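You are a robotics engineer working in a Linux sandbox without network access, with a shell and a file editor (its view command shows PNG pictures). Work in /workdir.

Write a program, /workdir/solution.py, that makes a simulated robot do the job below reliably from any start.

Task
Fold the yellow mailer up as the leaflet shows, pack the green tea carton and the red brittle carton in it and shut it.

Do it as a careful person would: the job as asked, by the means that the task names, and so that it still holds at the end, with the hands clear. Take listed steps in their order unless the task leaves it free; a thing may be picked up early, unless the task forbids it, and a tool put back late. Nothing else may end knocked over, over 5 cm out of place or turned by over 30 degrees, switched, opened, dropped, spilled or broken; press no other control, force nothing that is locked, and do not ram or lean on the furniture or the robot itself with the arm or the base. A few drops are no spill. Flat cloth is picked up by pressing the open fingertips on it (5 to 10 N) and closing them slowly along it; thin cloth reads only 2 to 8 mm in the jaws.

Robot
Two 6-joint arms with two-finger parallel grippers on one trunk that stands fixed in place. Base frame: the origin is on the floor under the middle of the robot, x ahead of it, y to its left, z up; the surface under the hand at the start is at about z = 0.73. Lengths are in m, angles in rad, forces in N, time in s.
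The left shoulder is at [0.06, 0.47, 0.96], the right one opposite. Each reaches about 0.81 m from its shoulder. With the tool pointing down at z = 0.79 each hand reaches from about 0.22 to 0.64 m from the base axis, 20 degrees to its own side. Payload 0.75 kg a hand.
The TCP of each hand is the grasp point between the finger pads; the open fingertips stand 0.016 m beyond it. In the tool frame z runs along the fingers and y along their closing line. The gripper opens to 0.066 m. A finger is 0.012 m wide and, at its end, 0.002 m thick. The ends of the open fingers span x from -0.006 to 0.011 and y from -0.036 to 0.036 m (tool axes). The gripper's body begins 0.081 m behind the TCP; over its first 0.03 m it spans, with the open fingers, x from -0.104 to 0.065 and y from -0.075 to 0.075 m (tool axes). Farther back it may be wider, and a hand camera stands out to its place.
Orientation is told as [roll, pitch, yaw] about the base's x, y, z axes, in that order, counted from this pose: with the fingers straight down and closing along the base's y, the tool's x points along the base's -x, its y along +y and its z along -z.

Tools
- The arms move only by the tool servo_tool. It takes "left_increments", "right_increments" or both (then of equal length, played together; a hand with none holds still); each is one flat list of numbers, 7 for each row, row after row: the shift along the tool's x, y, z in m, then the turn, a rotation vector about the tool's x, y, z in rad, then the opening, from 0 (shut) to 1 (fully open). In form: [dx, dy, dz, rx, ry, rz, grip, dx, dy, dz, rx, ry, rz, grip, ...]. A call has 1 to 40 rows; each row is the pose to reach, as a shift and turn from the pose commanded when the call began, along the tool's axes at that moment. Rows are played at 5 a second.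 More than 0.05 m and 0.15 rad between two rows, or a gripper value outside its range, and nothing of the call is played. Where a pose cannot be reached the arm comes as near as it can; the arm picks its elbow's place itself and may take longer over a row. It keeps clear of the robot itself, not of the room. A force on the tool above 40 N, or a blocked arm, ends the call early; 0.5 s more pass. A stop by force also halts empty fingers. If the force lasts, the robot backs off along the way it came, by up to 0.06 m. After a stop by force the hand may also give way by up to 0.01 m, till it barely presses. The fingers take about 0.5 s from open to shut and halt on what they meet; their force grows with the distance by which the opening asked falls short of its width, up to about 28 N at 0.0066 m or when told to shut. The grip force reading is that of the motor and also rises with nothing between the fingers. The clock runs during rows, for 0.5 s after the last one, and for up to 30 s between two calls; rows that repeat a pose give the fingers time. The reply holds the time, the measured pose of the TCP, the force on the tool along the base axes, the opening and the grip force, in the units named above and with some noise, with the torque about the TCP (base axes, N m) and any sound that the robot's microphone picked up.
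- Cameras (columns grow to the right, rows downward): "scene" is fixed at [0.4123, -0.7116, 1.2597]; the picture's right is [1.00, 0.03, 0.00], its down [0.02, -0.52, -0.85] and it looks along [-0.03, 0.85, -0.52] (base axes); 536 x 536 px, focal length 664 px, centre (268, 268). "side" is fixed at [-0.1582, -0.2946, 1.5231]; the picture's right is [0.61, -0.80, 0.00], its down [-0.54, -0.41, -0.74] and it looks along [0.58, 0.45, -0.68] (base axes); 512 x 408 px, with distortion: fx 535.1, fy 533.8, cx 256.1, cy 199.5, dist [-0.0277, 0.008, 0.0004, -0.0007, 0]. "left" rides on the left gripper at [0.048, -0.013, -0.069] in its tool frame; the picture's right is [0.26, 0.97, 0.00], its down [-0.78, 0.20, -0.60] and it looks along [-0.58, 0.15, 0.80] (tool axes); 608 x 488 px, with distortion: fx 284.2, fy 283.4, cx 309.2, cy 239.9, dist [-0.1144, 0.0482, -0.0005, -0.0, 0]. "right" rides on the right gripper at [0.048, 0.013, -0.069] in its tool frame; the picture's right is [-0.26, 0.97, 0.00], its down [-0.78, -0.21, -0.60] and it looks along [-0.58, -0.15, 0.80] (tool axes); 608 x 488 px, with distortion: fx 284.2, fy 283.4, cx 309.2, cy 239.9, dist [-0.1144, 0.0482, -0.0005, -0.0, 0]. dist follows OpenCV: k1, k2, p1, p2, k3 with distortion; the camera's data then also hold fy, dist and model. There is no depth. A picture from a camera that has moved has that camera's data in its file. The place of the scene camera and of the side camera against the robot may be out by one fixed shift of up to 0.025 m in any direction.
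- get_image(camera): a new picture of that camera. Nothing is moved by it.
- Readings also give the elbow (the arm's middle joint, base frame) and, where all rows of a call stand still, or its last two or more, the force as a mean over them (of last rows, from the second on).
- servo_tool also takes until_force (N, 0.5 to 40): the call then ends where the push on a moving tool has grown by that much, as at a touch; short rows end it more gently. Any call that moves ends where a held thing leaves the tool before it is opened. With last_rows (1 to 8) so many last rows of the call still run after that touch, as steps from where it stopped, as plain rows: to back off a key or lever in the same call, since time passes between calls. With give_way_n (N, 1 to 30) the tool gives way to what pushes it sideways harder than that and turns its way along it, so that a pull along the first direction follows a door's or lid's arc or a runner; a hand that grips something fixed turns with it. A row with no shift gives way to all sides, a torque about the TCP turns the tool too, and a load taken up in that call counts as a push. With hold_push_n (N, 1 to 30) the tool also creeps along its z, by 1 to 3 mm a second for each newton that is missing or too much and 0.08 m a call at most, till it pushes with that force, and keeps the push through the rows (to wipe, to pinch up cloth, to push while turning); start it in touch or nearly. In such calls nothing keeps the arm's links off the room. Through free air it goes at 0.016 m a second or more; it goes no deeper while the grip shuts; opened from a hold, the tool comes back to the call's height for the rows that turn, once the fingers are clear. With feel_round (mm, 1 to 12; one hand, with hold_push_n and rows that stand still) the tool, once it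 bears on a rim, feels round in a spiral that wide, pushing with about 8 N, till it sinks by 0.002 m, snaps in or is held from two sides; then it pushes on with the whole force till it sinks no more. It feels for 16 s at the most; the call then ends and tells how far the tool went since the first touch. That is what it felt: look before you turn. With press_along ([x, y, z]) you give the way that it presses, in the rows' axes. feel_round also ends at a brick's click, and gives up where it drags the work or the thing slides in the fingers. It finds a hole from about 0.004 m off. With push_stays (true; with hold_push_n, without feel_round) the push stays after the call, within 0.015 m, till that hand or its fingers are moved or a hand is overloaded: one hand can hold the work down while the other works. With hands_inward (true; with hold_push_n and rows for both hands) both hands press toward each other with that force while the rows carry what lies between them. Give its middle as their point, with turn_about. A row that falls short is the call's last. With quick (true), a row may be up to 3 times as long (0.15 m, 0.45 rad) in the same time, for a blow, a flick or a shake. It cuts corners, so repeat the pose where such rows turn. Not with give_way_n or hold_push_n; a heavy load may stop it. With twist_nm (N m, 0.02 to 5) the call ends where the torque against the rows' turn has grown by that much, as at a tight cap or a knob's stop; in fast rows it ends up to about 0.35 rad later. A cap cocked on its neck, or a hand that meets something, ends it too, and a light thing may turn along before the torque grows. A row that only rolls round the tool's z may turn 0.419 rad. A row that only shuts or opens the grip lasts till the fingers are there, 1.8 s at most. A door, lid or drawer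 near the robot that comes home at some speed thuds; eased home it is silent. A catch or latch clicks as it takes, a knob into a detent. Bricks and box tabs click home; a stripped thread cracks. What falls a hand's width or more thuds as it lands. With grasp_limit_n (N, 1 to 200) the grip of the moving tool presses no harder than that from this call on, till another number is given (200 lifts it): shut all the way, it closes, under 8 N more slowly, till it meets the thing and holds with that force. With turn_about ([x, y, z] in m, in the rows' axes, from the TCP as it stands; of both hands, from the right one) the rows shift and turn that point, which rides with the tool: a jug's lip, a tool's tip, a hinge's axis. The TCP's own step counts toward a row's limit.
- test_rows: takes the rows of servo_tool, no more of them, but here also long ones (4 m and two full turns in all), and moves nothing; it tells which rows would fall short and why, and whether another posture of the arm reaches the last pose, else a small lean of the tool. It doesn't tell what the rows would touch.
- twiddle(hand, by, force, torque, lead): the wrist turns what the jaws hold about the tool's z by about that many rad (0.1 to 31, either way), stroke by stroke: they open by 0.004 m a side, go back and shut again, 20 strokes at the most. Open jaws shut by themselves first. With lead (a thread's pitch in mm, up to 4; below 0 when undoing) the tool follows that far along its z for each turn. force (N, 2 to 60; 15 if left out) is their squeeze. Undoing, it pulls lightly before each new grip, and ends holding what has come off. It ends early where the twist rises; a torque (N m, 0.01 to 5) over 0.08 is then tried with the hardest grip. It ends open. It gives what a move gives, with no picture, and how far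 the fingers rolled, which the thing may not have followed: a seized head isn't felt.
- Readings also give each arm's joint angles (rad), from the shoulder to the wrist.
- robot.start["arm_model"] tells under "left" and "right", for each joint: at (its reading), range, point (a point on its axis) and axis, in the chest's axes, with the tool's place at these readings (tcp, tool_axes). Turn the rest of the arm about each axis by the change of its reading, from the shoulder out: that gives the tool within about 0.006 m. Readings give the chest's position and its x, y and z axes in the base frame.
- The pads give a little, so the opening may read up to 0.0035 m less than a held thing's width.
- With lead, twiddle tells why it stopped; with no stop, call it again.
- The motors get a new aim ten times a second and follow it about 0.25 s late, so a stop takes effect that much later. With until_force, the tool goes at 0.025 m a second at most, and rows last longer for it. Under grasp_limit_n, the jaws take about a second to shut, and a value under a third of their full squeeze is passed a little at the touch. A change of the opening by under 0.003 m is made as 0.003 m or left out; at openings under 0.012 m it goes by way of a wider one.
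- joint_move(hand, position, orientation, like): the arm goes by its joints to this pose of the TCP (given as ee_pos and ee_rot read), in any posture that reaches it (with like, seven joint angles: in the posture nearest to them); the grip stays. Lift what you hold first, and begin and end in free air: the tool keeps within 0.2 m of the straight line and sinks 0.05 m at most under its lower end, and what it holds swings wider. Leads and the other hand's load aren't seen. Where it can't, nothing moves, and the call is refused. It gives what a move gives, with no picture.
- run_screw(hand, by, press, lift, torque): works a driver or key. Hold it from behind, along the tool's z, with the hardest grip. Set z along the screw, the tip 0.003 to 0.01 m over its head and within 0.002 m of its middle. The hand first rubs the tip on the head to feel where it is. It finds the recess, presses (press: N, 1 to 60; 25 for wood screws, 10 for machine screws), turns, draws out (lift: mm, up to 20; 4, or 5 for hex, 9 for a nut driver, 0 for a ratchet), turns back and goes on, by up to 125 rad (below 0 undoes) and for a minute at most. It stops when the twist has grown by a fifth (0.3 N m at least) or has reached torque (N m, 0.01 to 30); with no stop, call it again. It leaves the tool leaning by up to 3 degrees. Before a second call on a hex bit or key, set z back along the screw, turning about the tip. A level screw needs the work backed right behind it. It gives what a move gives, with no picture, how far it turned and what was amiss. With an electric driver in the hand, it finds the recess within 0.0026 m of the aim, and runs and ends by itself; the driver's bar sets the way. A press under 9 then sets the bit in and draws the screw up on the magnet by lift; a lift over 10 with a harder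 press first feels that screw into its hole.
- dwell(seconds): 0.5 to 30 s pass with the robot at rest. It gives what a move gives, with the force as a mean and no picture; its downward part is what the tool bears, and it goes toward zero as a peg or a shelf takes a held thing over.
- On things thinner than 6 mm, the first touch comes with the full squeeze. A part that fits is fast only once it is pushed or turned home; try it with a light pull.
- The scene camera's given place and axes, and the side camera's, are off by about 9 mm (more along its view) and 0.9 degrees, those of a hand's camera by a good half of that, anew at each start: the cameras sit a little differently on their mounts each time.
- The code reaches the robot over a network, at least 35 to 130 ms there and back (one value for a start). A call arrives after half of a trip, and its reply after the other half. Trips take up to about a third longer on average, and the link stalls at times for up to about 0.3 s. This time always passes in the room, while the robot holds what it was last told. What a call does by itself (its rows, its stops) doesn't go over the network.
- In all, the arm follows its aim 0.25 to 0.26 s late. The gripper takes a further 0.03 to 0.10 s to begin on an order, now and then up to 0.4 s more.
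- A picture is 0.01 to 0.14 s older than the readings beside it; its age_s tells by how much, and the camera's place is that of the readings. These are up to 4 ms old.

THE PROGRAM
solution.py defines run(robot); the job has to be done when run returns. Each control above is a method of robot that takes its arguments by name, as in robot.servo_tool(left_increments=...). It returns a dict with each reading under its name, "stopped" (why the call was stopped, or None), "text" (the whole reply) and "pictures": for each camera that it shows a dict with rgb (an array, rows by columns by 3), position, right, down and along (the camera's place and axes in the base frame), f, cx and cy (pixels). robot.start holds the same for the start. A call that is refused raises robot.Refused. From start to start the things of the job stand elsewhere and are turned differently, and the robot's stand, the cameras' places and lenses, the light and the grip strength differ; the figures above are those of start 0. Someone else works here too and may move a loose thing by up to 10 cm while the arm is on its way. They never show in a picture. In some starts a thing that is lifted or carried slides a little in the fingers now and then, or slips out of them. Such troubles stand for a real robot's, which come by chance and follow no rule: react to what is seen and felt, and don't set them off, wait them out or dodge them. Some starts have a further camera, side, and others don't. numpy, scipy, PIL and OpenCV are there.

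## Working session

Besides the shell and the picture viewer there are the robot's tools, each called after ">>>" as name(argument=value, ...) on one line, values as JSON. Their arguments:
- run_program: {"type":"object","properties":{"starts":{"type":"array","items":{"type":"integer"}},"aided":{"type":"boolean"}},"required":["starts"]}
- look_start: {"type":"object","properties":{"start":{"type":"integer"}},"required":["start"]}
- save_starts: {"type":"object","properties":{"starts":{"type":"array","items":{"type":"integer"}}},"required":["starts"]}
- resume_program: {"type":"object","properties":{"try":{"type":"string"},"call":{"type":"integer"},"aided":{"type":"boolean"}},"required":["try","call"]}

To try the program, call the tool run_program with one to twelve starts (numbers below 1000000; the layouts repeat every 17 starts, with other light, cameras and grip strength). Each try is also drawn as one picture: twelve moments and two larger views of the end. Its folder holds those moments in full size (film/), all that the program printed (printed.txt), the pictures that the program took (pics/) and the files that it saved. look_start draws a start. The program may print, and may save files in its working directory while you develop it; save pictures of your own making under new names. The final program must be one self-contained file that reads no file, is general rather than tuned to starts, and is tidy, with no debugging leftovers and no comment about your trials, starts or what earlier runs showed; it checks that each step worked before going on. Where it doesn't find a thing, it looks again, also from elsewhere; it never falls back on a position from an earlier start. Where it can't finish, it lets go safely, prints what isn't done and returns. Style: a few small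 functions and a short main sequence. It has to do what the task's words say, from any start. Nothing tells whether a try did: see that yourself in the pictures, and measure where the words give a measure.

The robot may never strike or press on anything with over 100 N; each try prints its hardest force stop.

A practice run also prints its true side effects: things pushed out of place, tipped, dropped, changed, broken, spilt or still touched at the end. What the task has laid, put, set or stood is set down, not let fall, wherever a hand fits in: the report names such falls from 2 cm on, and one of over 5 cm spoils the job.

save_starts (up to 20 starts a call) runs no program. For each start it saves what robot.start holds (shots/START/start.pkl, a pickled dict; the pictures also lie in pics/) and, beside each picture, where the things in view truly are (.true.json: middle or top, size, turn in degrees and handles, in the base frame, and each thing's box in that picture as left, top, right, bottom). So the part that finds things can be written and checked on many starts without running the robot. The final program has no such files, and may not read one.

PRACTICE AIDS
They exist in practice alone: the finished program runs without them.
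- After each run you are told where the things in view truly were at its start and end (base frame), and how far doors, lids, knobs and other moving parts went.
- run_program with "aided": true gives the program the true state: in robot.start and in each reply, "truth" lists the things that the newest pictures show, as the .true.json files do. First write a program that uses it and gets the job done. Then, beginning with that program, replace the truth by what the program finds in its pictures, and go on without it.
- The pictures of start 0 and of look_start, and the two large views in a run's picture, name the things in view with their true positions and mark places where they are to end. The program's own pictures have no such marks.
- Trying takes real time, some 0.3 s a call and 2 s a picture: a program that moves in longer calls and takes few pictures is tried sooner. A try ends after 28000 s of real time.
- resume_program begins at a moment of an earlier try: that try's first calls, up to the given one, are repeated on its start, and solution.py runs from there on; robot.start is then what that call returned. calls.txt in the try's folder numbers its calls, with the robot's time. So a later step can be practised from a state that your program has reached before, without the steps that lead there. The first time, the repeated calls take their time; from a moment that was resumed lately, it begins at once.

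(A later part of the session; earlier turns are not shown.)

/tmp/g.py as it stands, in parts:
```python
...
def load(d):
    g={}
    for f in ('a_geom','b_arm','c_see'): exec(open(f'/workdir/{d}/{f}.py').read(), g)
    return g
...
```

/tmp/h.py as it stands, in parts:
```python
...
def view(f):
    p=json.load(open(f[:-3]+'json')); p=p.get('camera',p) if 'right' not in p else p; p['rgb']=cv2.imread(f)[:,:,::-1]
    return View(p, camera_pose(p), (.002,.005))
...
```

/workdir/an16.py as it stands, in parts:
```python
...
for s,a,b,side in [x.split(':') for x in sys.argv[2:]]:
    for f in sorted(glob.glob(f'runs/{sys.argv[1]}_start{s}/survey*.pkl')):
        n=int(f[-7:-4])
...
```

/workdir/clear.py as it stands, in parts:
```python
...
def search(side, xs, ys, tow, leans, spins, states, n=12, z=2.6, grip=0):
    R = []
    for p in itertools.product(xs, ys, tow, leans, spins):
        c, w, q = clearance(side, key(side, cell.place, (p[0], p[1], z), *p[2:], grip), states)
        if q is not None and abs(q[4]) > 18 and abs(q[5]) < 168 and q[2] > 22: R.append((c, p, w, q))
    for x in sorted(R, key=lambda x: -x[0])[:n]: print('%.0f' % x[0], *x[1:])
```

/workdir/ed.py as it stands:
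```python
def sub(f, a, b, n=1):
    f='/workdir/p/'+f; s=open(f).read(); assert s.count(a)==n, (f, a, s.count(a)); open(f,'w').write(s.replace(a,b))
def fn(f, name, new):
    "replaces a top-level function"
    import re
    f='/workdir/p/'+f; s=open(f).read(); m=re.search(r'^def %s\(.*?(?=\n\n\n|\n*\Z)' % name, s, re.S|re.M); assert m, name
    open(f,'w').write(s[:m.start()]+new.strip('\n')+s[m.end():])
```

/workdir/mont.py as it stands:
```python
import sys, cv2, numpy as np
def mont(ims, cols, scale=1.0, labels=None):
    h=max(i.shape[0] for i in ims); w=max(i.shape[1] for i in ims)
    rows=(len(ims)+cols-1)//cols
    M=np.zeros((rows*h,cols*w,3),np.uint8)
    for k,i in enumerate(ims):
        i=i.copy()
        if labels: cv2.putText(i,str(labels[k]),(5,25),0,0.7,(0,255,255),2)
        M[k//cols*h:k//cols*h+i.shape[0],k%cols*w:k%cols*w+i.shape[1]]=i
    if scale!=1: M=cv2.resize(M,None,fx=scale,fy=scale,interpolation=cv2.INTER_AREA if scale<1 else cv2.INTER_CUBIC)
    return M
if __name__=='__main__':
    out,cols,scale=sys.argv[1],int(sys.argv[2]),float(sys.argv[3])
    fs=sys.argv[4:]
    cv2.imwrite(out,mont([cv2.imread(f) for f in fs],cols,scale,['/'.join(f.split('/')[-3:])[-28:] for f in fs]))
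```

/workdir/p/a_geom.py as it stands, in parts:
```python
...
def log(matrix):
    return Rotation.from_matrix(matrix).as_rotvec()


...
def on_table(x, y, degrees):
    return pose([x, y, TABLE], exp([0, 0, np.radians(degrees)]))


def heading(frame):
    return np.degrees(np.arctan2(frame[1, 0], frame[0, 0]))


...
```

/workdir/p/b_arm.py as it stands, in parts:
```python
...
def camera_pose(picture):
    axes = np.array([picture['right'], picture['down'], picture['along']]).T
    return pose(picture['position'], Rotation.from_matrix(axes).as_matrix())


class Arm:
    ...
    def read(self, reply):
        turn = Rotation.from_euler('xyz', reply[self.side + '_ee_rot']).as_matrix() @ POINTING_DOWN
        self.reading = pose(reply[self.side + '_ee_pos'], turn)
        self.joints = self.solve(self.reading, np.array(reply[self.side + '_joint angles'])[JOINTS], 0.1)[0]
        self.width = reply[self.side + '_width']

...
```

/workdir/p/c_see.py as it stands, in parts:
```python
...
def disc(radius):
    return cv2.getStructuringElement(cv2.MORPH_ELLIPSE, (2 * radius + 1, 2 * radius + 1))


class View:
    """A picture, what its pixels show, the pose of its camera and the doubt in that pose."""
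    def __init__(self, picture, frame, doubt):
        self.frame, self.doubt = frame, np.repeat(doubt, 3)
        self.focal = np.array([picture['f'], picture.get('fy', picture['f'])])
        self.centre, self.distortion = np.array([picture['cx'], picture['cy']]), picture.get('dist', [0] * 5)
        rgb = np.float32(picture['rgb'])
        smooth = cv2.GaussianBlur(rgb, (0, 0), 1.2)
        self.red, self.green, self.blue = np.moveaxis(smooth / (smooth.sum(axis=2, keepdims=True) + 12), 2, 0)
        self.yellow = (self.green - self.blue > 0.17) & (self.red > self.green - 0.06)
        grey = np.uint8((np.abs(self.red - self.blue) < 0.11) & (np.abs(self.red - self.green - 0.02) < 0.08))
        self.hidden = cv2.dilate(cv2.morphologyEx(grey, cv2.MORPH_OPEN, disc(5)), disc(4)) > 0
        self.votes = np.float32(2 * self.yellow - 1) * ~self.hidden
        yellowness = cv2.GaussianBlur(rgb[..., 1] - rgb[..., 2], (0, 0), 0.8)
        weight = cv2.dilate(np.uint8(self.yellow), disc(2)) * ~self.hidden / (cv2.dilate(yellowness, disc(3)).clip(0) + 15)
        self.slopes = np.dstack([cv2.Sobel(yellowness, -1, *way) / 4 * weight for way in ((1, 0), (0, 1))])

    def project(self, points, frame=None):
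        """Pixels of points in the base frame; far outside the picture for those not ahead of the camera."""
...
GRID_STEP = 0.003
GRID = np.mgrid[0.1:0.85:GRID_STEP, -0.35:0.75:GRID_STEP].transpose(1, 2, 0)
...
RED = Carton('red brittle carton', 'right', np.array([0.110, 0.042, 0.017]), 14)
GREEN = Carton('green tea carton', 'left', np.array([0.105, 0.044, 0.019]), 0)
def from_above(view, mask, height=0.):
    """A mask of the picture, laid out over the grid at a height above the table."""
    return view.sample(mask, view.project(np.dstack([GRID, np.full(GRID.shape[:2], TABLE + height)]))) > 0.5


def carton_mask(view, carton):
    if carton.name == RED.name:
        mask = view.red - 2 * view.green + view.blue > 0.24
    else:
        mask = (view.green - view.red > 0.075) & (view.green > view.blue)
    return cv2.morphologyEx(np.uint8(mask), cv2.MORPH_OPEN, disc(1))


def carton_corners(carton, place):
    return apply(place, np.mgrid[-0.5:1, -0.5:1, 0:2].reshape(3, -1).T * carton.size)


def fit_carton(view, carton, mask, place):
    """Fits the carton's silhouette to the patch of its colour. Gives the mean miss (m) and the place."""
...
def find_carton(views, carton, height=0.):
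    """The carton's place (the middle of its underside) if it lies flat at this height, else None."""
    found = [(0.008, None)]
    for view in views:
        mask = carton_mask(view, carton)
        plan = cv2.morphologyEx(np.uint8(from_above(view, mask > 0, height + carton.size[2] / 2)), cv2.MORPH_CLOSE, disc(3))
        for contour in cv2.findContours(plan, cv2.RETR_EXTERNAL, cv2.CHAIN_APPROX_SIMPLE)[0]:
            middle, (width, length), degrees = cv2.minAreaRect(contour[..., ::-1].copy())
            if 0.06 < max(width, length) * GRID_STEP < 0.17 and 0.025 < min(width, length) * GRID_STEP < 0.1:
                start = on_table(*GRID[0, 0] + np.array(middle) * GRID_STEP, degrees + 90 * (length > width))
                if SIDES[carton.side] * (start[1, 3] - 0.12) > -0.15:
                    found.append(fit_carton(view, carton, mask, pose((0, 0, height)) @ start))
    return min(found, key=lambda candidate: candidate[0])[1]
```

```bash
cd /workdir && cat >> /tmp/h.py <<'E'
print()
for f in ('331_scene','332_side','362_scene','363_side','295_scene','296_side'):
    v=view(f'/workdir/runs/056_start83/pics/{f}.png'); c=GREEN; mask=carton_mask(v,c)
    plan = cv2.morphologyEx(np.uint8(from_above(v, mask > 0, c.size[2] / 2)), cv2.MORPH_CLOSE, disc(3))
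    for contour in cv2.findContours(plan, cv2.RETR_EXTERNAL, cv2.CHAIN_APPROX_SIMPLE)[0]:
        middle, (width, length), degrees = cv2.minAreaRect(contour[..., ::-1].copy())
        start = on_table(*GRID[0, 0] + np.array(middle) * GRID_STEP, degrees + 90 * (length > width))
        m,p=fit_carton(v,c,mask,start)
        print(f, round(width*3), round(length*3), start[:2,3].round(3), round(m,4), p[:2,3].round(3), round(heading(p)))
v=view('/workdir/runs/056_start71/pics/038_right.png'); im=cv2.imread('/workdir/runs/056_start71/pics/038_right.png')
q=v.red-2*v.green+v.blue
for (x,y) in ((260,20),(270,60),(280,100),(300,130),(300,160),(330,100),(335,140),(340,170),(310,185),(200,100),(400,100),(450,50),(150,150)):
    print((x,y), im[y,x,::-1], round(float(q[y,x]),2))
E
python3 /tmp/h.py | tail -26; python3 mont.py v/a.png 3 0.8 v/m_38_right.png runs/056_start83/pics/331_scene.png runs/056_start83/pics/332_side.png
```

```text
056_start71/pics/038_right 9 6 [ 0.386 -0.217] 0.0079 [ 0.409 -0.157] 69
056_start71/pics/034_right 115 45 [ 0.389 -0.17 ] 0.0041 [ 0.391 -0.173] 81
056_start83/pics/334_left 42 105 [0.378 0.496] 0.0029 [0.378 0.498] 179
056_start83/pics/365_left 42 108 [0.379 0.496] 0.003 [0.378 0.498] 179

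331_scene 69 96 [0.349 0.546] 0.0058 [0.345 0.598] -177
332_side 18 21 [0.389 0.523] 0.0077 [0.373 0.549] -155
332_side 60 33 [0.332 0.541] 0.0119 [0.364 0.567] 51
362_scene 63 96 [0.349 0.548] 0.0059 [0.344 0.593] 138
363_side 13 13 [0.394 0.523] 0.0089 [0.372 0.548] 25
363_side 60 36 [0.334 0.541] 0.0132 [0.363 0.567] 52
295_scene 69 24 [0.382 0.558] inf [0.382 0.558] 90
296_side 54 102 [0.367 0.538] 0.0091 [0.371 0.539] -163
(260, 20) [87 19 15] 0.48
(270, 60) [92 28 24] 0.4
(280, 100) [96 42 39] 0.24
(300, 130) [131  95  91] 0.1
(300, 160) [116  71  68] 0.16
(330, 100) [105  55  51] 0.21
(335, 140) [141 107 103] 0.08
(340, 170) [108  58  54] 0.2
(310, 185) [105  51  47] 0.23
(200, 100) [68 46 33] 0.06
(400, 100) [68 44 30] 0.06
(450, 50) [56 37 27] 0.07
(150, 150) [72 50 38] 0.05
```

View /workdir/v/a.png

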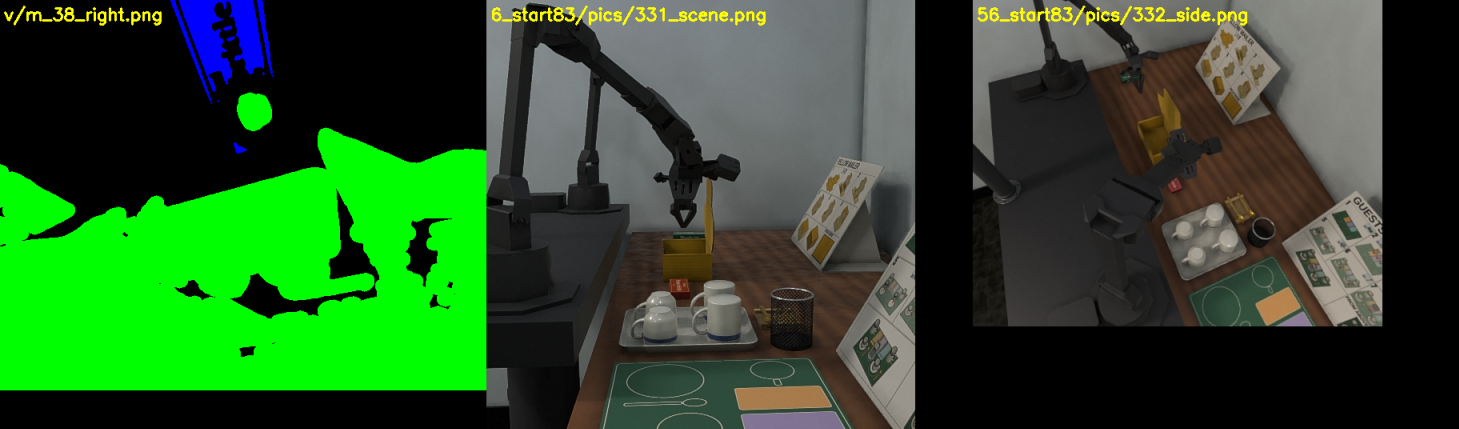

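```bash
cd /workdir && ./lg 056_start68 6 7 | cut -c1-200; ./lg 056_start68 9 10 | cut -c1-200; ./lg 056_start69 2 3 | cut -c1-200; ./lg 056_start74 8 9 | cut -c1-200
```

```text
## 6 fold the left side
145 t249 pinch err -2,-1,-3 w2 F -1,-3,4 | 365,124 3 | FW 89 BW 75 LBE -1.2 RBE -1.2
148 t261 ear over err 0,-1,-2 w0 F -4,3,3 | 365,124 3 | BW 69 LBE 158
TEXT 150 ["left hand out of reach, approached as far as the arm can: row 13 (row 13: the arm would meet the robot's body; short by 0.003 m and 0.0 rad)"]
Trouble: a pose is out of reach.
150 t267 TROUBLE  | 365,124 3 | LBE 92
     anchored left 3,1,2,2,-8,4
     anchored right -1,0,-1,-7,-2,2
164   SEE 338 0.78 361,119,4 moved -7,-3,0 vs 0,-2,1 BW 69
169   SEE 345 0.77 361,119,4 moved 0,0,0 vs 0,-2,1 
170 t298 pinch err -1,0,1 w2 F -1,-3,4 | 359,121 3 | 
173 t312 ear over err 0,3,-4 w0 F 3,0,-2 | 372,123 0 | FW 91 LFE 154
178   SEE 174 0.60 374,121,0 moved -3,1,0 vs 2,-2,0 FW 91
180 t322 lifted err 1,0,0 w66 F -5,2,4 | 369,83 0 tilt 5 | LFE 89
181 t324 down err 1,0,-1 w66 F -5,2,4 | 374,121 -1 | LOW 8.0 LWT 4.0 LIW 3.5
182 t332 up err 4,3,0 w66 F -4,6,5 | 374,122 -1 | LOW 90 LWT 29 LIW 12
187   SEE 149 0.59 374,120,-1 moved 0,-1,-1 vs 0,-2,0 LWT 9(13)
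192   SEE 210 0.62 376,121,-1 moved 2,1,0 vs 1,-2,0 FW 86(90) LFE 90
193 t348 back held err 1,0,2 w2 F 4,4,7 | 375,121 -1 | FW 86 BW 87 LOW? 48 LWT 13 LIW 1.4
196 t362 squeeze err 0,-3,3 w8 F -1,2,0 | 375,120 -1 | LBE 90 LOW 90 LWT 71 LIW 109
TEXT 198 ['heard: click, click']
198 t366 slid err 2,-3,-2 w9 F 0,0,0 | 375,121 -1 | LWT 80 LIW 100
199 t368 out err -1,-1,1 w26 F -1,1,-5 | 375,121 -1 | 
201 t380 seated err -1,-1,1 w1 F -1,1,-5 | 373,120 -1 | LWT 89 LIW 90
206   SEE 277 0.78 374,119,-1 moved -2,-2,0 vs 1,-1,0
## 7 fold the right side
207 t391 pinch err -2,2,-1 w2 F 2,2,4 | 372,121 -1 | FW 89
210 t403 ear over err -1,3,1 w0 F -5,-6,4 | 372,121 -1 | RBE 156
213 t418 ear over err 5,-1,1 w0 F -4,-6,3 | 372,121 -1 | RFE 147 RBE 90
218   SEE 165 0.64 373,119,0 moved -1,0,0 vs 1,-2,1 RFE 84
220 t429 lifted err 0,0,-1 w66 F -5,-4,4 | 370,159 -1 tilt 6 | RFE 85
221 t432 down err 1,0,-1 w66 F -3,-4,3 | 372,120 0 | ROW 8.3 RWT 4.1 RIW 3.6
222 t439 up err 8,-4,1 w66 F -4,-10,3 | 372,120 0 | RFE 90 ROW 90 RWT 26 RIW 12
227   SEE 114 0.58 373,119,0 moved 0,0,1 vs 1,-1,0 ROW 48(90)
230 t459 squeeze err 4,1,6 w8 F -5,-10,4 | 374,121 1 | RWT 72 RIW 108
TEXT 232 ['heard: click, click']
232 t462 slid err 4,0,-2 w9 F 1,-1,0 | 373,120 0 | BW 89 RWT 82 RIW 99
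233 t464 out err 0,-1,-3 w27 F 1,0,-5 | 373,120 0 | 
235 t476 seated err -1,0,-2 w0 F 0,0,-4 | 374,119 0 | RWT 89 RIW 90
240   SEE 205 0.70 374,117,0 moved 1,-2,0 vs 0,-2,0
## 9 pack the green carton
260 t507 hug err 1,0,-1 w0 F -4,8,4 | 374,118 0 | 
260 t507 hug err 2,1,2 w0 F -6,-12,5 | 374,118 0 | 
265   SEE 168 0.66 355,59,0 moved 0,-1,0 vs 2,-2,0
Trouble: the green tea carton is not under the hand.
270 t516 TROUBLE  | 353,61 0 | 
282   SEE 248 0.75 354,60,0 moved -1,1,0 vs 1,-1,0
287   SEE 230 0.72 354,59,0 moved 0,0,0 vs 1,-2,0
296   SEE 218 0.71 354,59,0 moved 0,0,0 vs 1,-2,0
     in box 0.00 ('37,447,3', 179)
303 t554 gripped 0 err -5,1,-4 w0 F -2,-1,1 | 353,61 0 | 
     gre 388,501,730 0 true 369,440,739 3 tilt 0
Trouble: the green tea carton is not in the fingers.
303 t554 TROUBLE  | 353,61 0 | 
315   SEE 245 0.75 354,60,0 moved 1,1,0 vs 1,-1,0
320   SEE 224 0.72 354,59,0 moved 0,0,0 vs 1,-2,0
329   SEE 218 0.72 354,59,0 moved 0,0,0 vs 1,-2,0
     in box 0.00 ('16,384,3', 4)
336 t588 gripped 0 err -5,3,-2 w43 F -2,1,5 | 353,61 0 | 
     gre 368,440,730 3 true 369,444,740 3 tilt 0
338 t598 set err 1,-2,1 w43 F -5,6,6 | 356,60 0 | BW 87 lid -5.7
     gre 347,59,733 90 true 354,68,742 87 tilt 0
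347   SEE 212 0.72 358,62,-3 moved 4,3,-3 vs 1,-3,0
     in box 0.56 ('-3,5,3', 90)
## 10 pack the red carton
358 t620 gripped 14 err -3,-4,-3 w42 F -2,-4,3 | 357,65 -3 | BW? 89 lid? -1.5
     red 332,-115,730 91 true 327,-113,739 -90 tilt 0
360 t625 set err -3,2,1 w42 F 1,2,4 | 361,63 -1 | 
     red 351,63,752 87 true 347,69,760 -92 tilt 0
369   SEE 190 0.68 362,59,-1 moved 4,-3,2 vs 1,-2,0
     in box 0.58 ('-14,8,22', 89)
## 2 put the green carton aside
Trouble: the left hand cannot reach [0.529 0.331 0.777].
50 t54 TROUBLE  | 330,88 9 | 
62   SEE 367 0.85 328,89,9 moved 0,0,0 vs -2,1,0 
67   SEE 393 0.86 328,89,9 moved 0,0,0 vs -2,1,0 
77 t84 gripped 0 err -3,1,-4 w0 F -1,0,1 | 330,88 9 | 
     gre 537,329,730 -18 true 475,340,739 161 tilt 0
Trouble: the green tea carton is not in the fingers.
77 t84 TROUBLE  | 330,88 9 | 
89   SEE 364 0.85 328,89,9 moved 0,0,0 vs -2,1,0 
94   SEE 392 0.86 327,88,9 moved 0,0,0 vs -3,0,0 
104 t107 gripped 0 err -2,3,-3 w44 F 0,1,3 | 330,88 9 | 
     gre 472,341,730 -19 true 475,342,740 161 tilt 0
106 t112 set err -4,1,-3 w43 F -2,-1,6 | 330,88 9 | 
     gre 390,500,730 0 true 391,500,739 179 tilt 0
## 3 lift the lid
     drag {'left': (0, 130), 'right': (0, 130)}
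116   SEE 338 0.84 338,112,2 moved 4,-12,3 vs -2,1,0 
117 t130 hold err 4,0,2 w0 F 3,0,22 | 341,111 2 | 
122   SEE 193 0.76 338,112,2 moved 0,0,0 vs -3,1,0 
123 t138 pried err -2,6,-7 w66 F -2,7,-1 | 340,110 2 | LLW 41
128   SEE 213 0.78 337,111,2 moved -1,-2,0 vs -3,1,0 LLW 17
130 t151 hold err 4,1,3 w0 F -2,-6,26 | 340,111 2 | LLW 16
135   SEE 253 0.81 338,112,2 moved 1,2,0 vs -2,1,0 
136 t159 pinch err -2,-4,1 w2 F -8,0,3 | 340,112 3 | BW 2.2 LLW 35
138 t169 swung err 4,-1,4 w2 F 6,-1,-5 | 336,114 5 | BW 90 LLW 0.9
143   SEE 179 0.78 335,115,5 moved -3,2,2 vs -2,1,0 BW 44
## 8 fetch the red carton
216 t445 gripped 14 err 2,1,1 w0 F -9,-8,3 | 370,110 1 | 
     red 562,-134,730 -1 true 642,-149,738 179 tilt 0
Trouble: the red brittle carton is not in the fingers.
216 t445 TROUBLE  | 370,110 1 | 
228   SEE 180 0.71 371,111,2 moved 0,1,0 vs 1,1,1
233   SEE 194 0.73 371,110,2 moved 0,0,0 vs 1,0,1
244 t470 gripped 36 err 4,1,4 w42 F 0,-1,2 | 370,110 1 | 
     red 651,-145,730 -3 true 642,-145,739 179 tilt 0
246 t476 set err 2,1,2 w42 F -5,-7,12 | 370,110 1 | 
     red 335,-115,730 90 true 334,-124,738 -89 tilt 0
251   SEE 146 0.65 371,110,2 moved 0,0,0 vs 1,0,1
## 9 pack the green carton
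253 t485 hug err 1,1,-1 w0 F -4,10,5 | 371,109 2 | 
253 t485 hug err 3,0,2 w0 F -5,-12,4 | 371,109 2 | 
258   SEE 135 0.63 355,59,0 moved 0,-1,0 vs 1,0,0
269 t502 gripped 0 err -1,0,-1 w43 F -3,-2,2 | 354,59 0 | 
     gre 311,524,730 59 true 312,524,740 59 tilt 0
272 t515 set err 2,-4,3 w43 F -1,0,5 | 356,59 -1 tilt 1 | BW 87 lid -5.7
     gre 348,59,733 -90 true 352,52,742 -90 tilt 0
281   SEE 148 0.67 357,60,0 moved 2,1,-1 vs 1,1,1
     in box 0.61 ('-3,-7,3', 90)
```

```bash
cd /workdir && cat > /tmp/k.py <<'E'
import json, sys, glob
from multiprocessing import Pool
g={}
for f in ('a_geom','b_arm','c_see'): exec(open(f'/workdir/p/{f}.py').read(), g)
globals().update(g)
def view(f):
    p=json.load(open(f[:-3]+'json')); p=p.get('camera',p) if 'right' not in p else p; p['rgb']=cv2.imread(f)[:,:,::-1]
    return View(p, camera_pose(p), (.002,.005))
def one(d):
    out=[]
    fs=sorted(glob.glob(f'{d}/pics/*_right.png'))
    T=[];C=[]
    for f in fs[:14]:
        v=view(f); q=v.red-2*v.green+v.blue; h=q/np.maximum(v.red-v.blue,.01)
        m=cv2.dilate(np.uint8(q>.24),disc(25))>0
        table=(v.red-v.blue>.15)&~m&(cv2.dilate(np.uint8(v.yellow|v.hidden),disc(4))==0)
        T.append(np.c_[h[table],q[table]][::7])
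        p=find_carton([v],RED)
        if p is not None:
            k=cv2.fillConvexPoly(np.zeros(q.shape,np.uint8), cv2.convexHull(np.int32(v.project(carton_corners(RED,p)))),1)
            k=(cv2.erode(k,disc(2))>0)&(q>.08)&~v.hidden; C.append(np.c_[h[k],q[k]])
    T=np.concatenate(T); C=np.concatenate(C) if C else np.zeros((1,2))
    return f"{d[-2:]} table h {np.percentile(T[:,0],[50,95,99.5]).round(2)} q {np.percentile(T[:,1],[50,99.5]).round(2)} carton h {np.percentile(C[:,0],[5,25,50]).round(2)} weak {np.percentile(C[C[:,1]<.24,0],[10,50]).round(2) if (C[:,1]<.24).any() else ''}"
print('\n'.join(Pool(8).map(one, sorted(glob.glob('/workdir/runs/05[346]_start*')))))
E
python3 /tmp/k.py
```

```text
34 table h [0.2  0.27 0.31] q [0.04 0.06] carton h [0.57 0.76 0.87] weak [0.55 0.71]
35 table h [0.27 0.35 0.39] q [0.05 0.07] carton h [0.67 0.85 0.93] weak [0.64 0.8 ]
36 table h [0.21 0.3  0.36] q [0.04 0.06] carton h [0.62 0.81 0.91] weak [0.59 0.77]
37 table h [0.24 0.31 0.54] q [0.05 0.1 ] carton h [0.58 0.76 0.84] weak [0.57 0.76]
38 table h [0.26 0.35 0.42] q [0.06 0.09] carton h [0.57 0.77 0.87] weak [0.54 0.72]
39 table h [0.27 0.36 0.4 ] q [0.05 0.07] carton h [0.68 0.86 0.95] weak [0.67 0.87]
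41 table h [0.23 0.29 0.33] q [0.05 0.07] carton h [0.55 0.75 0.84] weak [0.54 0.75]
42 table h [0.28 0.35 0.4 ] q [0.06 0.08] carton h [0.6  0.79 0.89] weak [0.56 0.75]
43 table h [0.23 0.29 0.33] q [0.05 0.06] carton h [0.56 0.75 0.86] weak [0.54 0.74]
46 table h [0.26 0.34 0.38] q [0.05 0.07] carton h [0.62 0.8  0.89] weak [0.6  0.79]
48 table h [0.24 0.32 0.37] q [0.05 0.07] carton h [0.57 0.75 0.85] weak [0.55 0.72]
49 table h [0.21 0.28 0.33] q [0.04 0.07] carton h [0.57 0.75 0.85] weak [0.55 0.7 ]
51 table h [0.28 0.37 0.44] q [0.06 0.08] carton h [0.65 0.83 0.92] weak [0.63 0.79]
52 table h [0.26 0.35 0.41] q [0.05 0.07] carton h [0.66 0.85 0.93] weak [0.63 0.8 ]
54 table h [0.27 0.34 0.39] q [0.05 0.07] carton h [0.61 0.8  0.88] weak [0.6  0.78]
56 table h [0.26 0.34 0.39] q [0.05 0.07] carton h [0.59 0.8  0.92] weak [0.57 0.79]
58 table h [0.21 0.26 0.3 ] q [0.05 0.07] carton h [0.54 0.73 0.83] weak [0.52 0.71]
59 table h [0.31 0.39 0.45] q [0.07 0.09] carton h [0.53 0.76 0.88] weak [0.51 0.72]
61 table h [0.19 0.26 0.3 ] q [0.04 0.06] carton h [0.57 0.77 0.87] weak [0.54 0.7 ]
62 table h [0.2  0.29 0.35] q [0.04 0.07] carton h [0.56 0.77 0.86] weak [0.53 0.71]
63 table h [0.26 0.34 0.4 ] q [0.05 0.08] carton h [0.6  0.79 0.88] weak [0.59 0.76]
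65 table h [0.23 0.3  0.36] q [0.05 0.09] carton h [0.52 0.71 0.81] weak [0.49 0.66]
66 table h [0.19 0.26 0.31] q [0.04 0.06] carton h [0.6  0.77 0.87] weak [0.57 0.73]
67 table h [0.29 0.37 0.42] q [0.06 0.08] carton h [0.62 0.82 0.91] weak [0.6  0.78]
68 table h [0.19 0.26 0.3 ] q [0.04 0.07] carton h [0.54 0.73 0.83] weak [0.5  0.68]
69 table h [0.18 0.24 0.27] q [0.04 0.06] carton h [0.53 0.71 0.82] weak [0.5  0.66]
70 table h [0.23 0.32 0.37] q [0.05 0.07] carton h [0.58 0.78 0.89] weak [0.56 0.74]
71 table h [0.25 0.31 0.46] q [0.06 0.09] carton h [0.54 0.72 0.8 ] weak [0.53 0.72]
72 table h [0.25 0.33 0.37] q [0.05 0.07] carton h [0.59 0.79 0.89] weak [0.57 0.75]
73 table h [0.24 0.32 0.61] q [0.05 0.11] carton h [0.58 0.78 0.89] weak [0.56 0.75]
74 table h [0.26 0.34 0.39] q [0.05 0.08] carton h [0.6 0.8 0.9] weak [0.58 0.78]
75 table h [0.2  0.28 0.32] q [0.04 0.06] carton h [0.64 0.82 0.91] weak [0.63 0.82]
77 table h [0.24 0.32 0.38] q [0.05 0.08] carton h [0.55 0.74 0.84] weak [0.54 0.7 ]
80 table h [0.27 0.32 0.37] q [0.07 0.09] carton h [0.5  0.69 0.79] weak [0.47 0.65]
81 table h [0.24 0.32 0.36] q [0.05 0.07] carton h [0.65 0.87 0.94] weak [0.6  0.76]
83 table h [0.22 0.29 0.33] q [0.04 0.06] carton h [0.58 0.76 0.86] weak [0.56 0.71]
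```

```bash
cd /workdir && python3 - <<'E'
from ed import *
sub('p/c_see.py', "mask = view.red - 2 * view.green + view.blue > 0.24", "mask = (view.red - view.green > 0.09) & (np.abs(view.green - view.blue) < 0.27 * (view.red - view.green))")
E
cat > /tmp/g.py <<'E'
import glob, json, sys
from multiprocessing import Pool
def load(d):
    g={}
    for f in ('a_geom','b_arm','c_see'): exec(open(f'/workdir/{d}/{f}.py').read(), g)
    return g
G=[load('bak/p056'), load('p')]; np=G[0]['np']; cv2=G[0]['cv2']; cv2.setNumThreads(1)
def one(d):
    out=[]; n=[0,0]; clusters={}; D=[]
    for f in sorted(glob.glob(f'{d}/pics/*.png'))[:150]:
        if 'left' in f: continue
        p=json.load(open(f[:-3]+'json')); p=p.get('camera',p) if 'right' not in p else p; p['rgb']=cv2.imread(f)[:,:,::-1]
        v=G[1]['View'](p, G[1]['camera_pose'](p), (.002,.005))
        r=[g['find_carton']([v], g['RED']) for g in G]
        for i in (0,1): n[i]+= r[i] is not None
        if r[0] is not None and r[1] is None: out.append('lost '+f[-13:-4])
        if r[0] is not None and r[1] is not None: D.append(np.linalg.norm(r[0][:2,3]-r[1][:2,3])*1000)
        if r[1] is not None:
            k=next((k for k in clusters if np.linalg.norm(np.array(k)-r[1][:2,3]*1000)<60), tuple((r[1][:2,3]*1000).round().astype(int).tolist())); clusters[k]=clusters.get(k,0)+1
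    return f"{d[-2:]} {n} d {np.percentile(D,[50,100]).round(1)} {clusters} {len(out)} {out[:3]}"
print('\n'.join(Pool(8).map(one, sorted(glob.glob('/workdir/runs/056_start*')))))
E
time python3 /tmp/g.py; python3 /tmp/h.py | head -4
```

```text
68 [67, 67] d [0. 0.] {(432, -198): 12, (557, -140): 44, (333, -119): 11} 0 []
69 [88, 88] d [0. 0.] {(542, -127): 83, (338, -109): 5} 0 []
70 [56, 56] d [0. 0.] {(533, -139): 40, (332, -126): 12, (356, 64): 4} 0 []
71 [16, 16] d [0. 0.] {(396, -179): 16} 0 []
72 [79, 79] d [0. 0.] {(469, -140): 17, (561, -132): 38, (331, -115): 18, (355, 76): 6} 0 []
73 [63, 63] d [0. 0.] {(296, -79): 18, (557, -142): 44, (360, 58): 1} 0 []
74 [55, 55] d [0. 0.] {(362, -171): 9, (561, -143): 28, (629, -151): 9, (335, -105): 9} 0 []
75 [40, 40] d [0. 0.] {(375, -177): 12, (560, -125): 14, (329, -117): 12, (354, 69): 2} 0 []
77 [76, 76] d [0. 0.] {(391, -192): 14, (560, -138): 43, (330, -117): 18, (351, 73): 1} 0 []
80 [56, 56] d [0. 0.] {(398, -229): 8, (362, -166): 6, (555, -162): 32, (308, -96): 10} 0 []
81 [51, 51] d [0. 0.] {(339, -148): 14, (567, -124): 30, (359, -78): 6, (356, 71): 1} 0 []
83 [15, 15] d [0. 0.] {(541, -127): 11, (329, -116): 3, (275, -157): 1} 0 []
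056_start71/pics/038_right 46 43 [ 0.412 -0.147] 0.0148 [ 0.412 -0.148] 80
056_start71/pics/038_right 9 6 [ 0.386 -0.217] 0.0079 [ 0.409 -0.157] 69
056_start71/pics/034_right 115 45 [ 0.389 -0.17 ] 0.0041 [ 0.391 -0.173] 81
056_start83/pics/334_left 42 105 [0.378 0.496] 0.0029 [0.378 0.498] 179Traceback (most recent call last):
  File "<stdin>", line 2, in <module>
  File "/workdir/ed.py", line 2, in sub
    f='/workdir/p/'+f; s=open(f).read(); assert s.count(a)==n, (f, a, s.count(a)); open(f,'w').write(s.replace(a,b))
                         ~~~~^^^
FileNotFoundError: [Errno 2] No such file or directory: '/workdir/p/p/c_see.py'

real	0m37.874s
user	1m12.489s
sys	0m1.611s
```

```bash
cd /workdir && python3 - <<'E'
from ed import *
sub('c_see.py', "mask = view.red - 2 * view.green + view.blue > 0.24", "mask = (view.red - view.green > 0.09) & (np.abs(view.green - view.blue) < 0.27 * (view.red - view.green))")
E
time python3 /tmp/g.py; python3 /tmp/h.py | head -4
```

```text
68 [67, 79] d [1.3 6. ] {(412, -221): 14, (558, -140): 53, (626, -152): 1, (333, -118): 11} 0 []
69 [88, 91] d [1.3 6.6] {(542, -126): 86, (338, -108): 5} 0 []
70 [56, 58] d [ 1.1 31.9] {(533, -138): 41, (775, 5): 1, (331, -125): 12, (358, 65): 4} 0 []
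71 [16, 82] d [2.6 3.5] {(396, -179): 81, (724, 20): 1} 0 []
72 [79, 82] d [2.  8.1] {(468, -138): 17, (563, -133): 43, (333, -111): 18, (356, 77): 4} 2 ['lost /296_side', 'lost /312_side']
73 [63, 80] d [3.2 9.1] {(294, -132): 27, (559, -143): 50, (328, -71): 2, (361, 58): 1} 0 []
74 [55, 80] d [ 2.6 11.5] {(360, -170): 23, (562, -143): 44, (628, -153): 9, (333, -98): 4} 0 []
75 [40, 83] d [2.  8.7] {(374, -178): 18, (562, -126): 44, (328, -116): 18, (356, 69): 3} 0 []
77 [76, 88] d [ 2.  10.9] {(391, -194): 17, (561, -139): 50, (331, -115): 20, (354, 66): 1} 1 ['lost 013_right']
80 [56, 65] d [1.7 5.5] {(399, -230): 9, (361, -167): 10, (556, -162): 36, (308, -96): 10} 0 []
81 [51, 63] d [3.1 5.4] {(306, -162): 17, (567, -125): 36, (334, -100): 10} 1 ['lost 316_right']
83 [15, 47] d [ 2.4 22.4] {(541, -102): 42, (329, -114): 4, (294, -169): 1} 1 ['lost 035_scene']
056_start71/pics/038_right 108 45 [ 0.406 -0.178] 0.0036 [ 0.409 -0.17 ] 79
056_start71/pics/034_right 121 50 [ 0.392 -0.174] 0.0023 [ 0.391 -0.173] 80
056_start83/pics/334_left 42 105 [0.378 0.496] 0.0029 [0.378 0.498] 179
056_start83/pics/365_left 42 108 [0.379 0.496] 0.003 [0.378 0.498] 179
real	0m38.711s
user	1m14.786s
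sys	0m1.165s
```

```bash
cd /workdir && cat > /tmp/m.py <<'E'
exec(open('/tmp/g.py').read().split('def one')[0])
def one(d):
    out=[]
    for f in sorted(glob.glob(f'{d}/pics/*.png'))[:150]:
        if 'left' in f: continue
        p=json.load(open(f[:-3]+'json')); p=p.get('camera',p) if 'right' not in p else p; im=cv2.imread(f); p['rgb']=im[:,:,::-1]
        v=G[1]['View'](p, G[1]['camera_pose'](p), (.002,.005))
        r=[g['find_carton']([v], g['RED']) for g in G]
        near = r[1] is not None and np.linalg.norm(v.frame[:3,3]-r[1][:3,3])<.19
        if r[1] is not None and (r[1][0,3]>.7 or (d[-2:]=='83' and r[1][0,3]<.3) or (r[0] is not None and np.linalg.norm(r[0][:2,3]-r[1][:2,3])>.015) or (near and not any(o[0] for o in out))):
            im=im.copy(); m=G[1]['carton_mask'](v,G[1]['RED'])
            cv2.drawContours(im, cv2.findContours(m,cv2.RETR_EXTERNAL,cv2.CHAIN_APPROX_SIMPLE)[0],-1,(255,255,0),1)
            for q,c in zip(r,((0,255,255),(0,255,0))):
                if q is not None: cv2.polylines(im,[cv2.convexHull(np.int32(v.project(G[1]['carton_corners'](G[1]['RED'],q))))],True,c,1)
            o=f'/tmp/mm_{d[-2:]}_{f.split("/")[-1]}'; cv2.imwrite(o,im); out.append((near,o))
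    return [o[1] for o in out]
print(' '.join(sum(Pool(8).map(one, [f'/workdir/runs/056_start{k}' for k in (70,71,83)]),[])))
E
F=$(python3 /tmp/m.py); echo $F; python3 mont.py v/a.png 3 0.85 $F
```

```text
/tmp/mm_70_017_right.png /tmp/mm_70_036_right.png /tmp/mm_70_171_right.png /tmp/mm_70_207_right.png /tmp/mm_71_017_right.png /tmp/mm_71_038_right.png /tmp/mm_83_038_right.png /tmp/mm_83_281_scene.png
```

View /workdir/v/a.png

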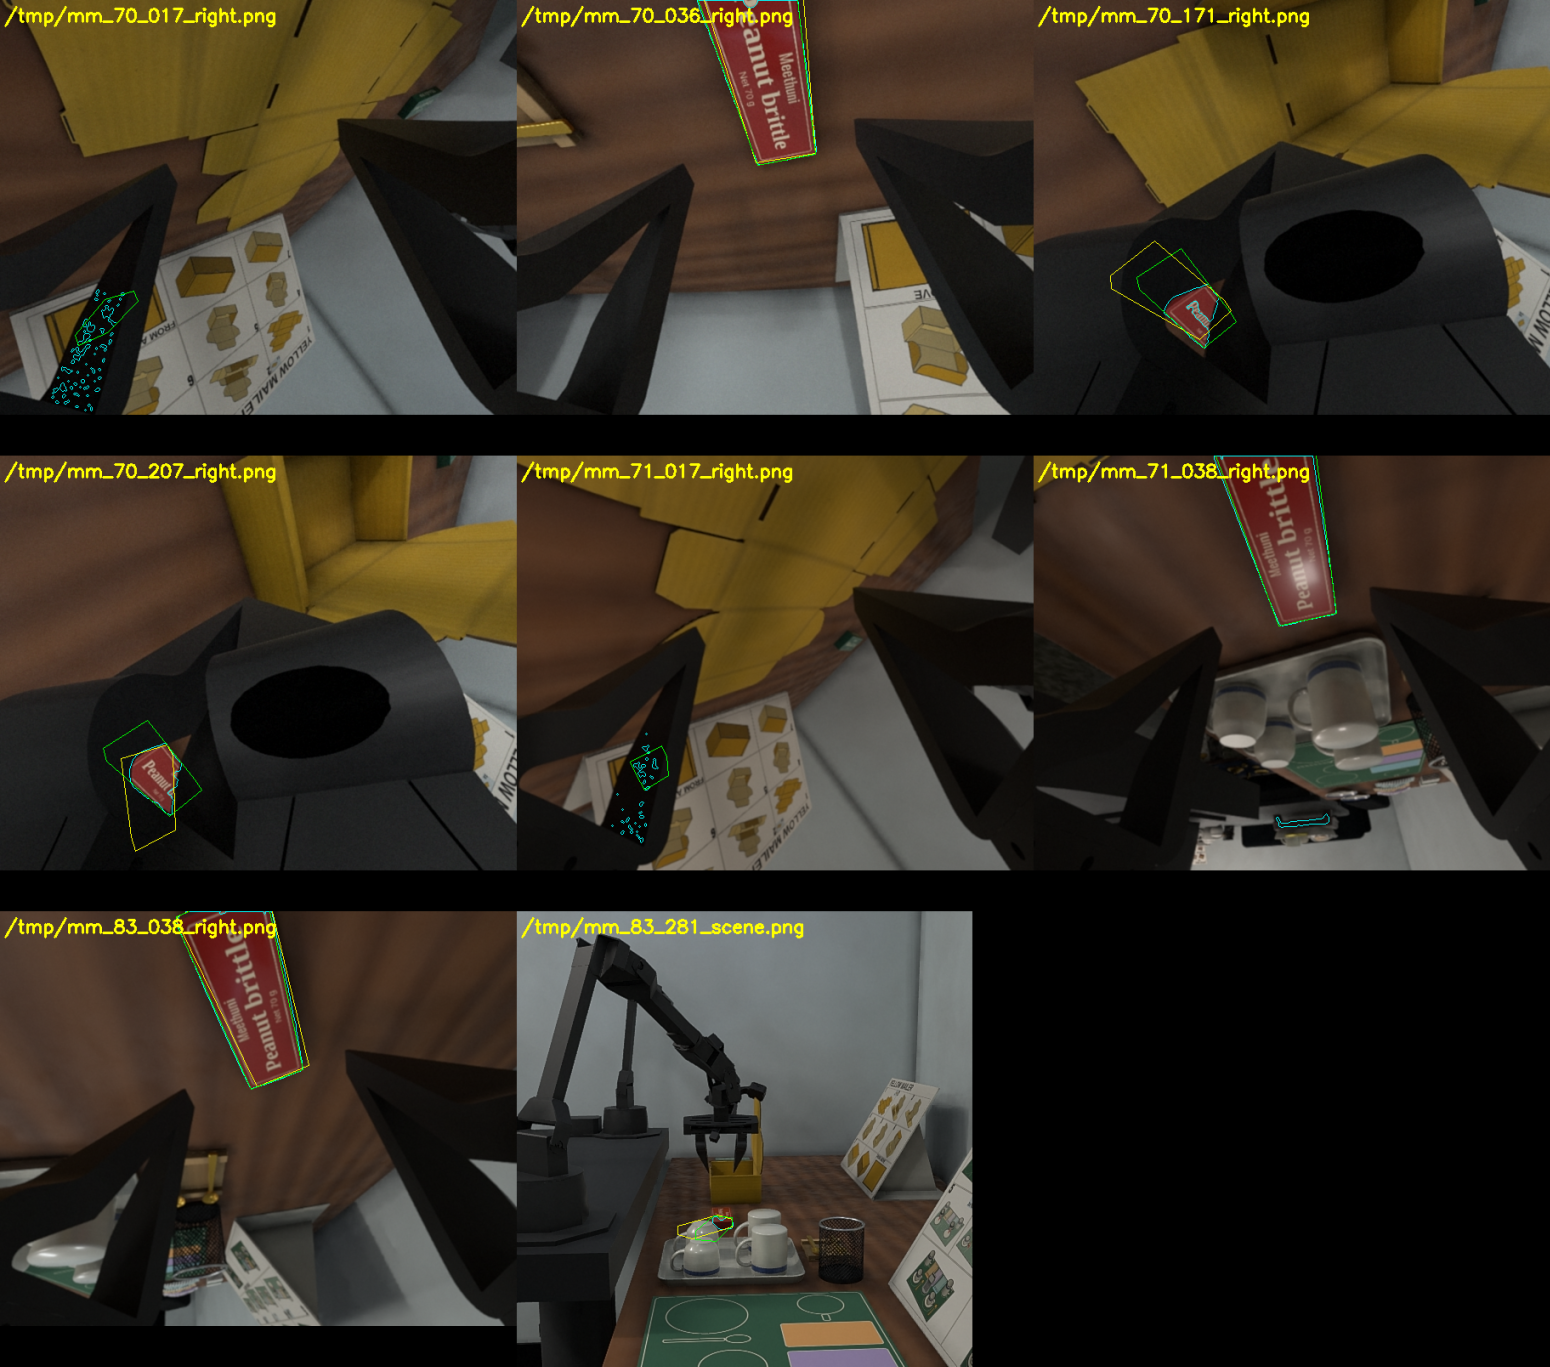

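```bash
cd /workdir && python3 - <<'E'
from ed import *
sub('c_see.py', """        self.red, self.green, self.blue = np.moveaxis(smooth / (smooth.sum(axis=2, keepdims=True) + 12), 2, 0)
""", """        self.light = smooth.sum(axis=2)
        self.red, self.green, self.blue = np.moveaxis(smooth, 2, 0) / (self.light + 12)
""")
sub('c_see.py', "return cv2.morphologyEx(np.uint8(mask), cv2.MORPH_OPEN, disc(1))", "return cv2.morphologyEx(np.uint8(mask & (view.light > 45)), cv2.MORPH_OPEN, disc(1))")
E
cat > /tmp/n.py <<'E'
import glob, pickle, re
from multiprocessing import Pool
src=''.join(open(f'/workdir/p/{f}.py').read() for f in ('a_geom','b_arm','c_see')).replace("return min(found, key=lambda candidate: candidate[0])[1]","return min(found, key=lambda candidate: candidate[0])")
exec(src); cv2.setNumThreads(1)
def one(d):
    L=open(d+'/log.txt').read(); a=re.search(r'STATE s3 at call (\d+)',L); b=re.search(r'STATE s8 at call (\d+)',L)
    if not b: return []
    R={RED.name:[],GREEN.name:[]}
    for f in sorted(glob.glob(d+'/survey*.pkl')):
        if not int(a[1])<int(f[-7:-4])<=int(b[1]): continue
        s=pickle.load(open(f,'rb'))
        for (c,p),fr in zip(s['pics'],s['frames']):
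            v=View({**p,'rgb':cv2.imdecode(p['rgb'],1)},fr,(.002,.005))
            for k in (RED,GREEN):
                m,q=find_carton([v],k)
                if q is not None: R[k.name].append((m,q[0,3],q[1,3],heading(q),['left','right','scene','side'].index(c),k is RED))
    out=[]
    for r in R.values():
        if not r: continue
        r=np.array(r); best=r[np.argsort(r[:,0])[:3]]; c=np.median(best[:,1:3],0)
        out+= [(x[0],np.linalg.norm(x[1:3]-c),abs((x[3]-best[0,3]+90)%180-90),x[4],x[5]) for x in r]
    return out
A=np.array(sum(Pool(8).map(one, sorted(glob.glob('/workdir/runs/05[46]_start*'))),[]))
for red in (1,0):
  for cam in range(4):
    B=A[(A[:,4]==red)&(A[:,3]==cam)]
    print('red' if red else 'green', ['left','right','scene','side'][cam], ' | '.join(f"<{hi}: n{len(b)} {np.percentile(b[:,1],90)*1000:.0f}/{b[:,1].max()*1000:.0f}mm {b[:,2].max():.0f}d" for lo,hi in ((0,3),(3,4),(4,5),(5,6),(6,8)) for b in [B[(B[:,0]>=lo/1000)&(B[:,0]<hi/1000)]] if len(b)))
E
time python3 /tmp/n.py
```

```text
red left <3: n36 6/9mm 9d | <4: n14 8/17mm 48d | <5: n15 26/32mm 70d | <6: n13 43/45mm 67d | <8: n36 48/76mm 70d
red right <3: n21 3/5mm 6d | <4: n9 4/4mm 2d | <5: n4 4/4mm 3d | <6: n1 8/8mm 5d | <8: n11 34/40mm 41d
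red scene <3: n358 2/5mm 5d | <4: n42 3/5mm 5d | <5: n2 3/3mm 2d | <6: n6 6/8mm 11d
red side <3: n101 3/5mm 3d | <4: n70 6/7mm 8d | <5: n39 3/3mm 4d | <6: n43 4/5mm 10d | <8: n17 7/54mm 29d
green left <4: n7 7/8mm 6d | <5: n24 6/10mm 31d | <6: n17 13/17mm 24d | <8: n2 15/16mm 13d
green right <5: n1 2/2mm 0d | <6: n30 29/41mm 88d | <8: n51 40/45mm 71d
green scene <3: n2 0/0mm 0d | <4: n35 1/3mm 2d | <5: n22 8/10mm 27d | <6: n72 26/40mm 73d | <8: n93 40/86mm 90d
green side <5: n20 4/5mm 6d | <6: n79 9/16mm 19d | <8: n149 17/39mm 74d
real	0m43.192s
user	1m22.784s
sys	0m1.789s
```

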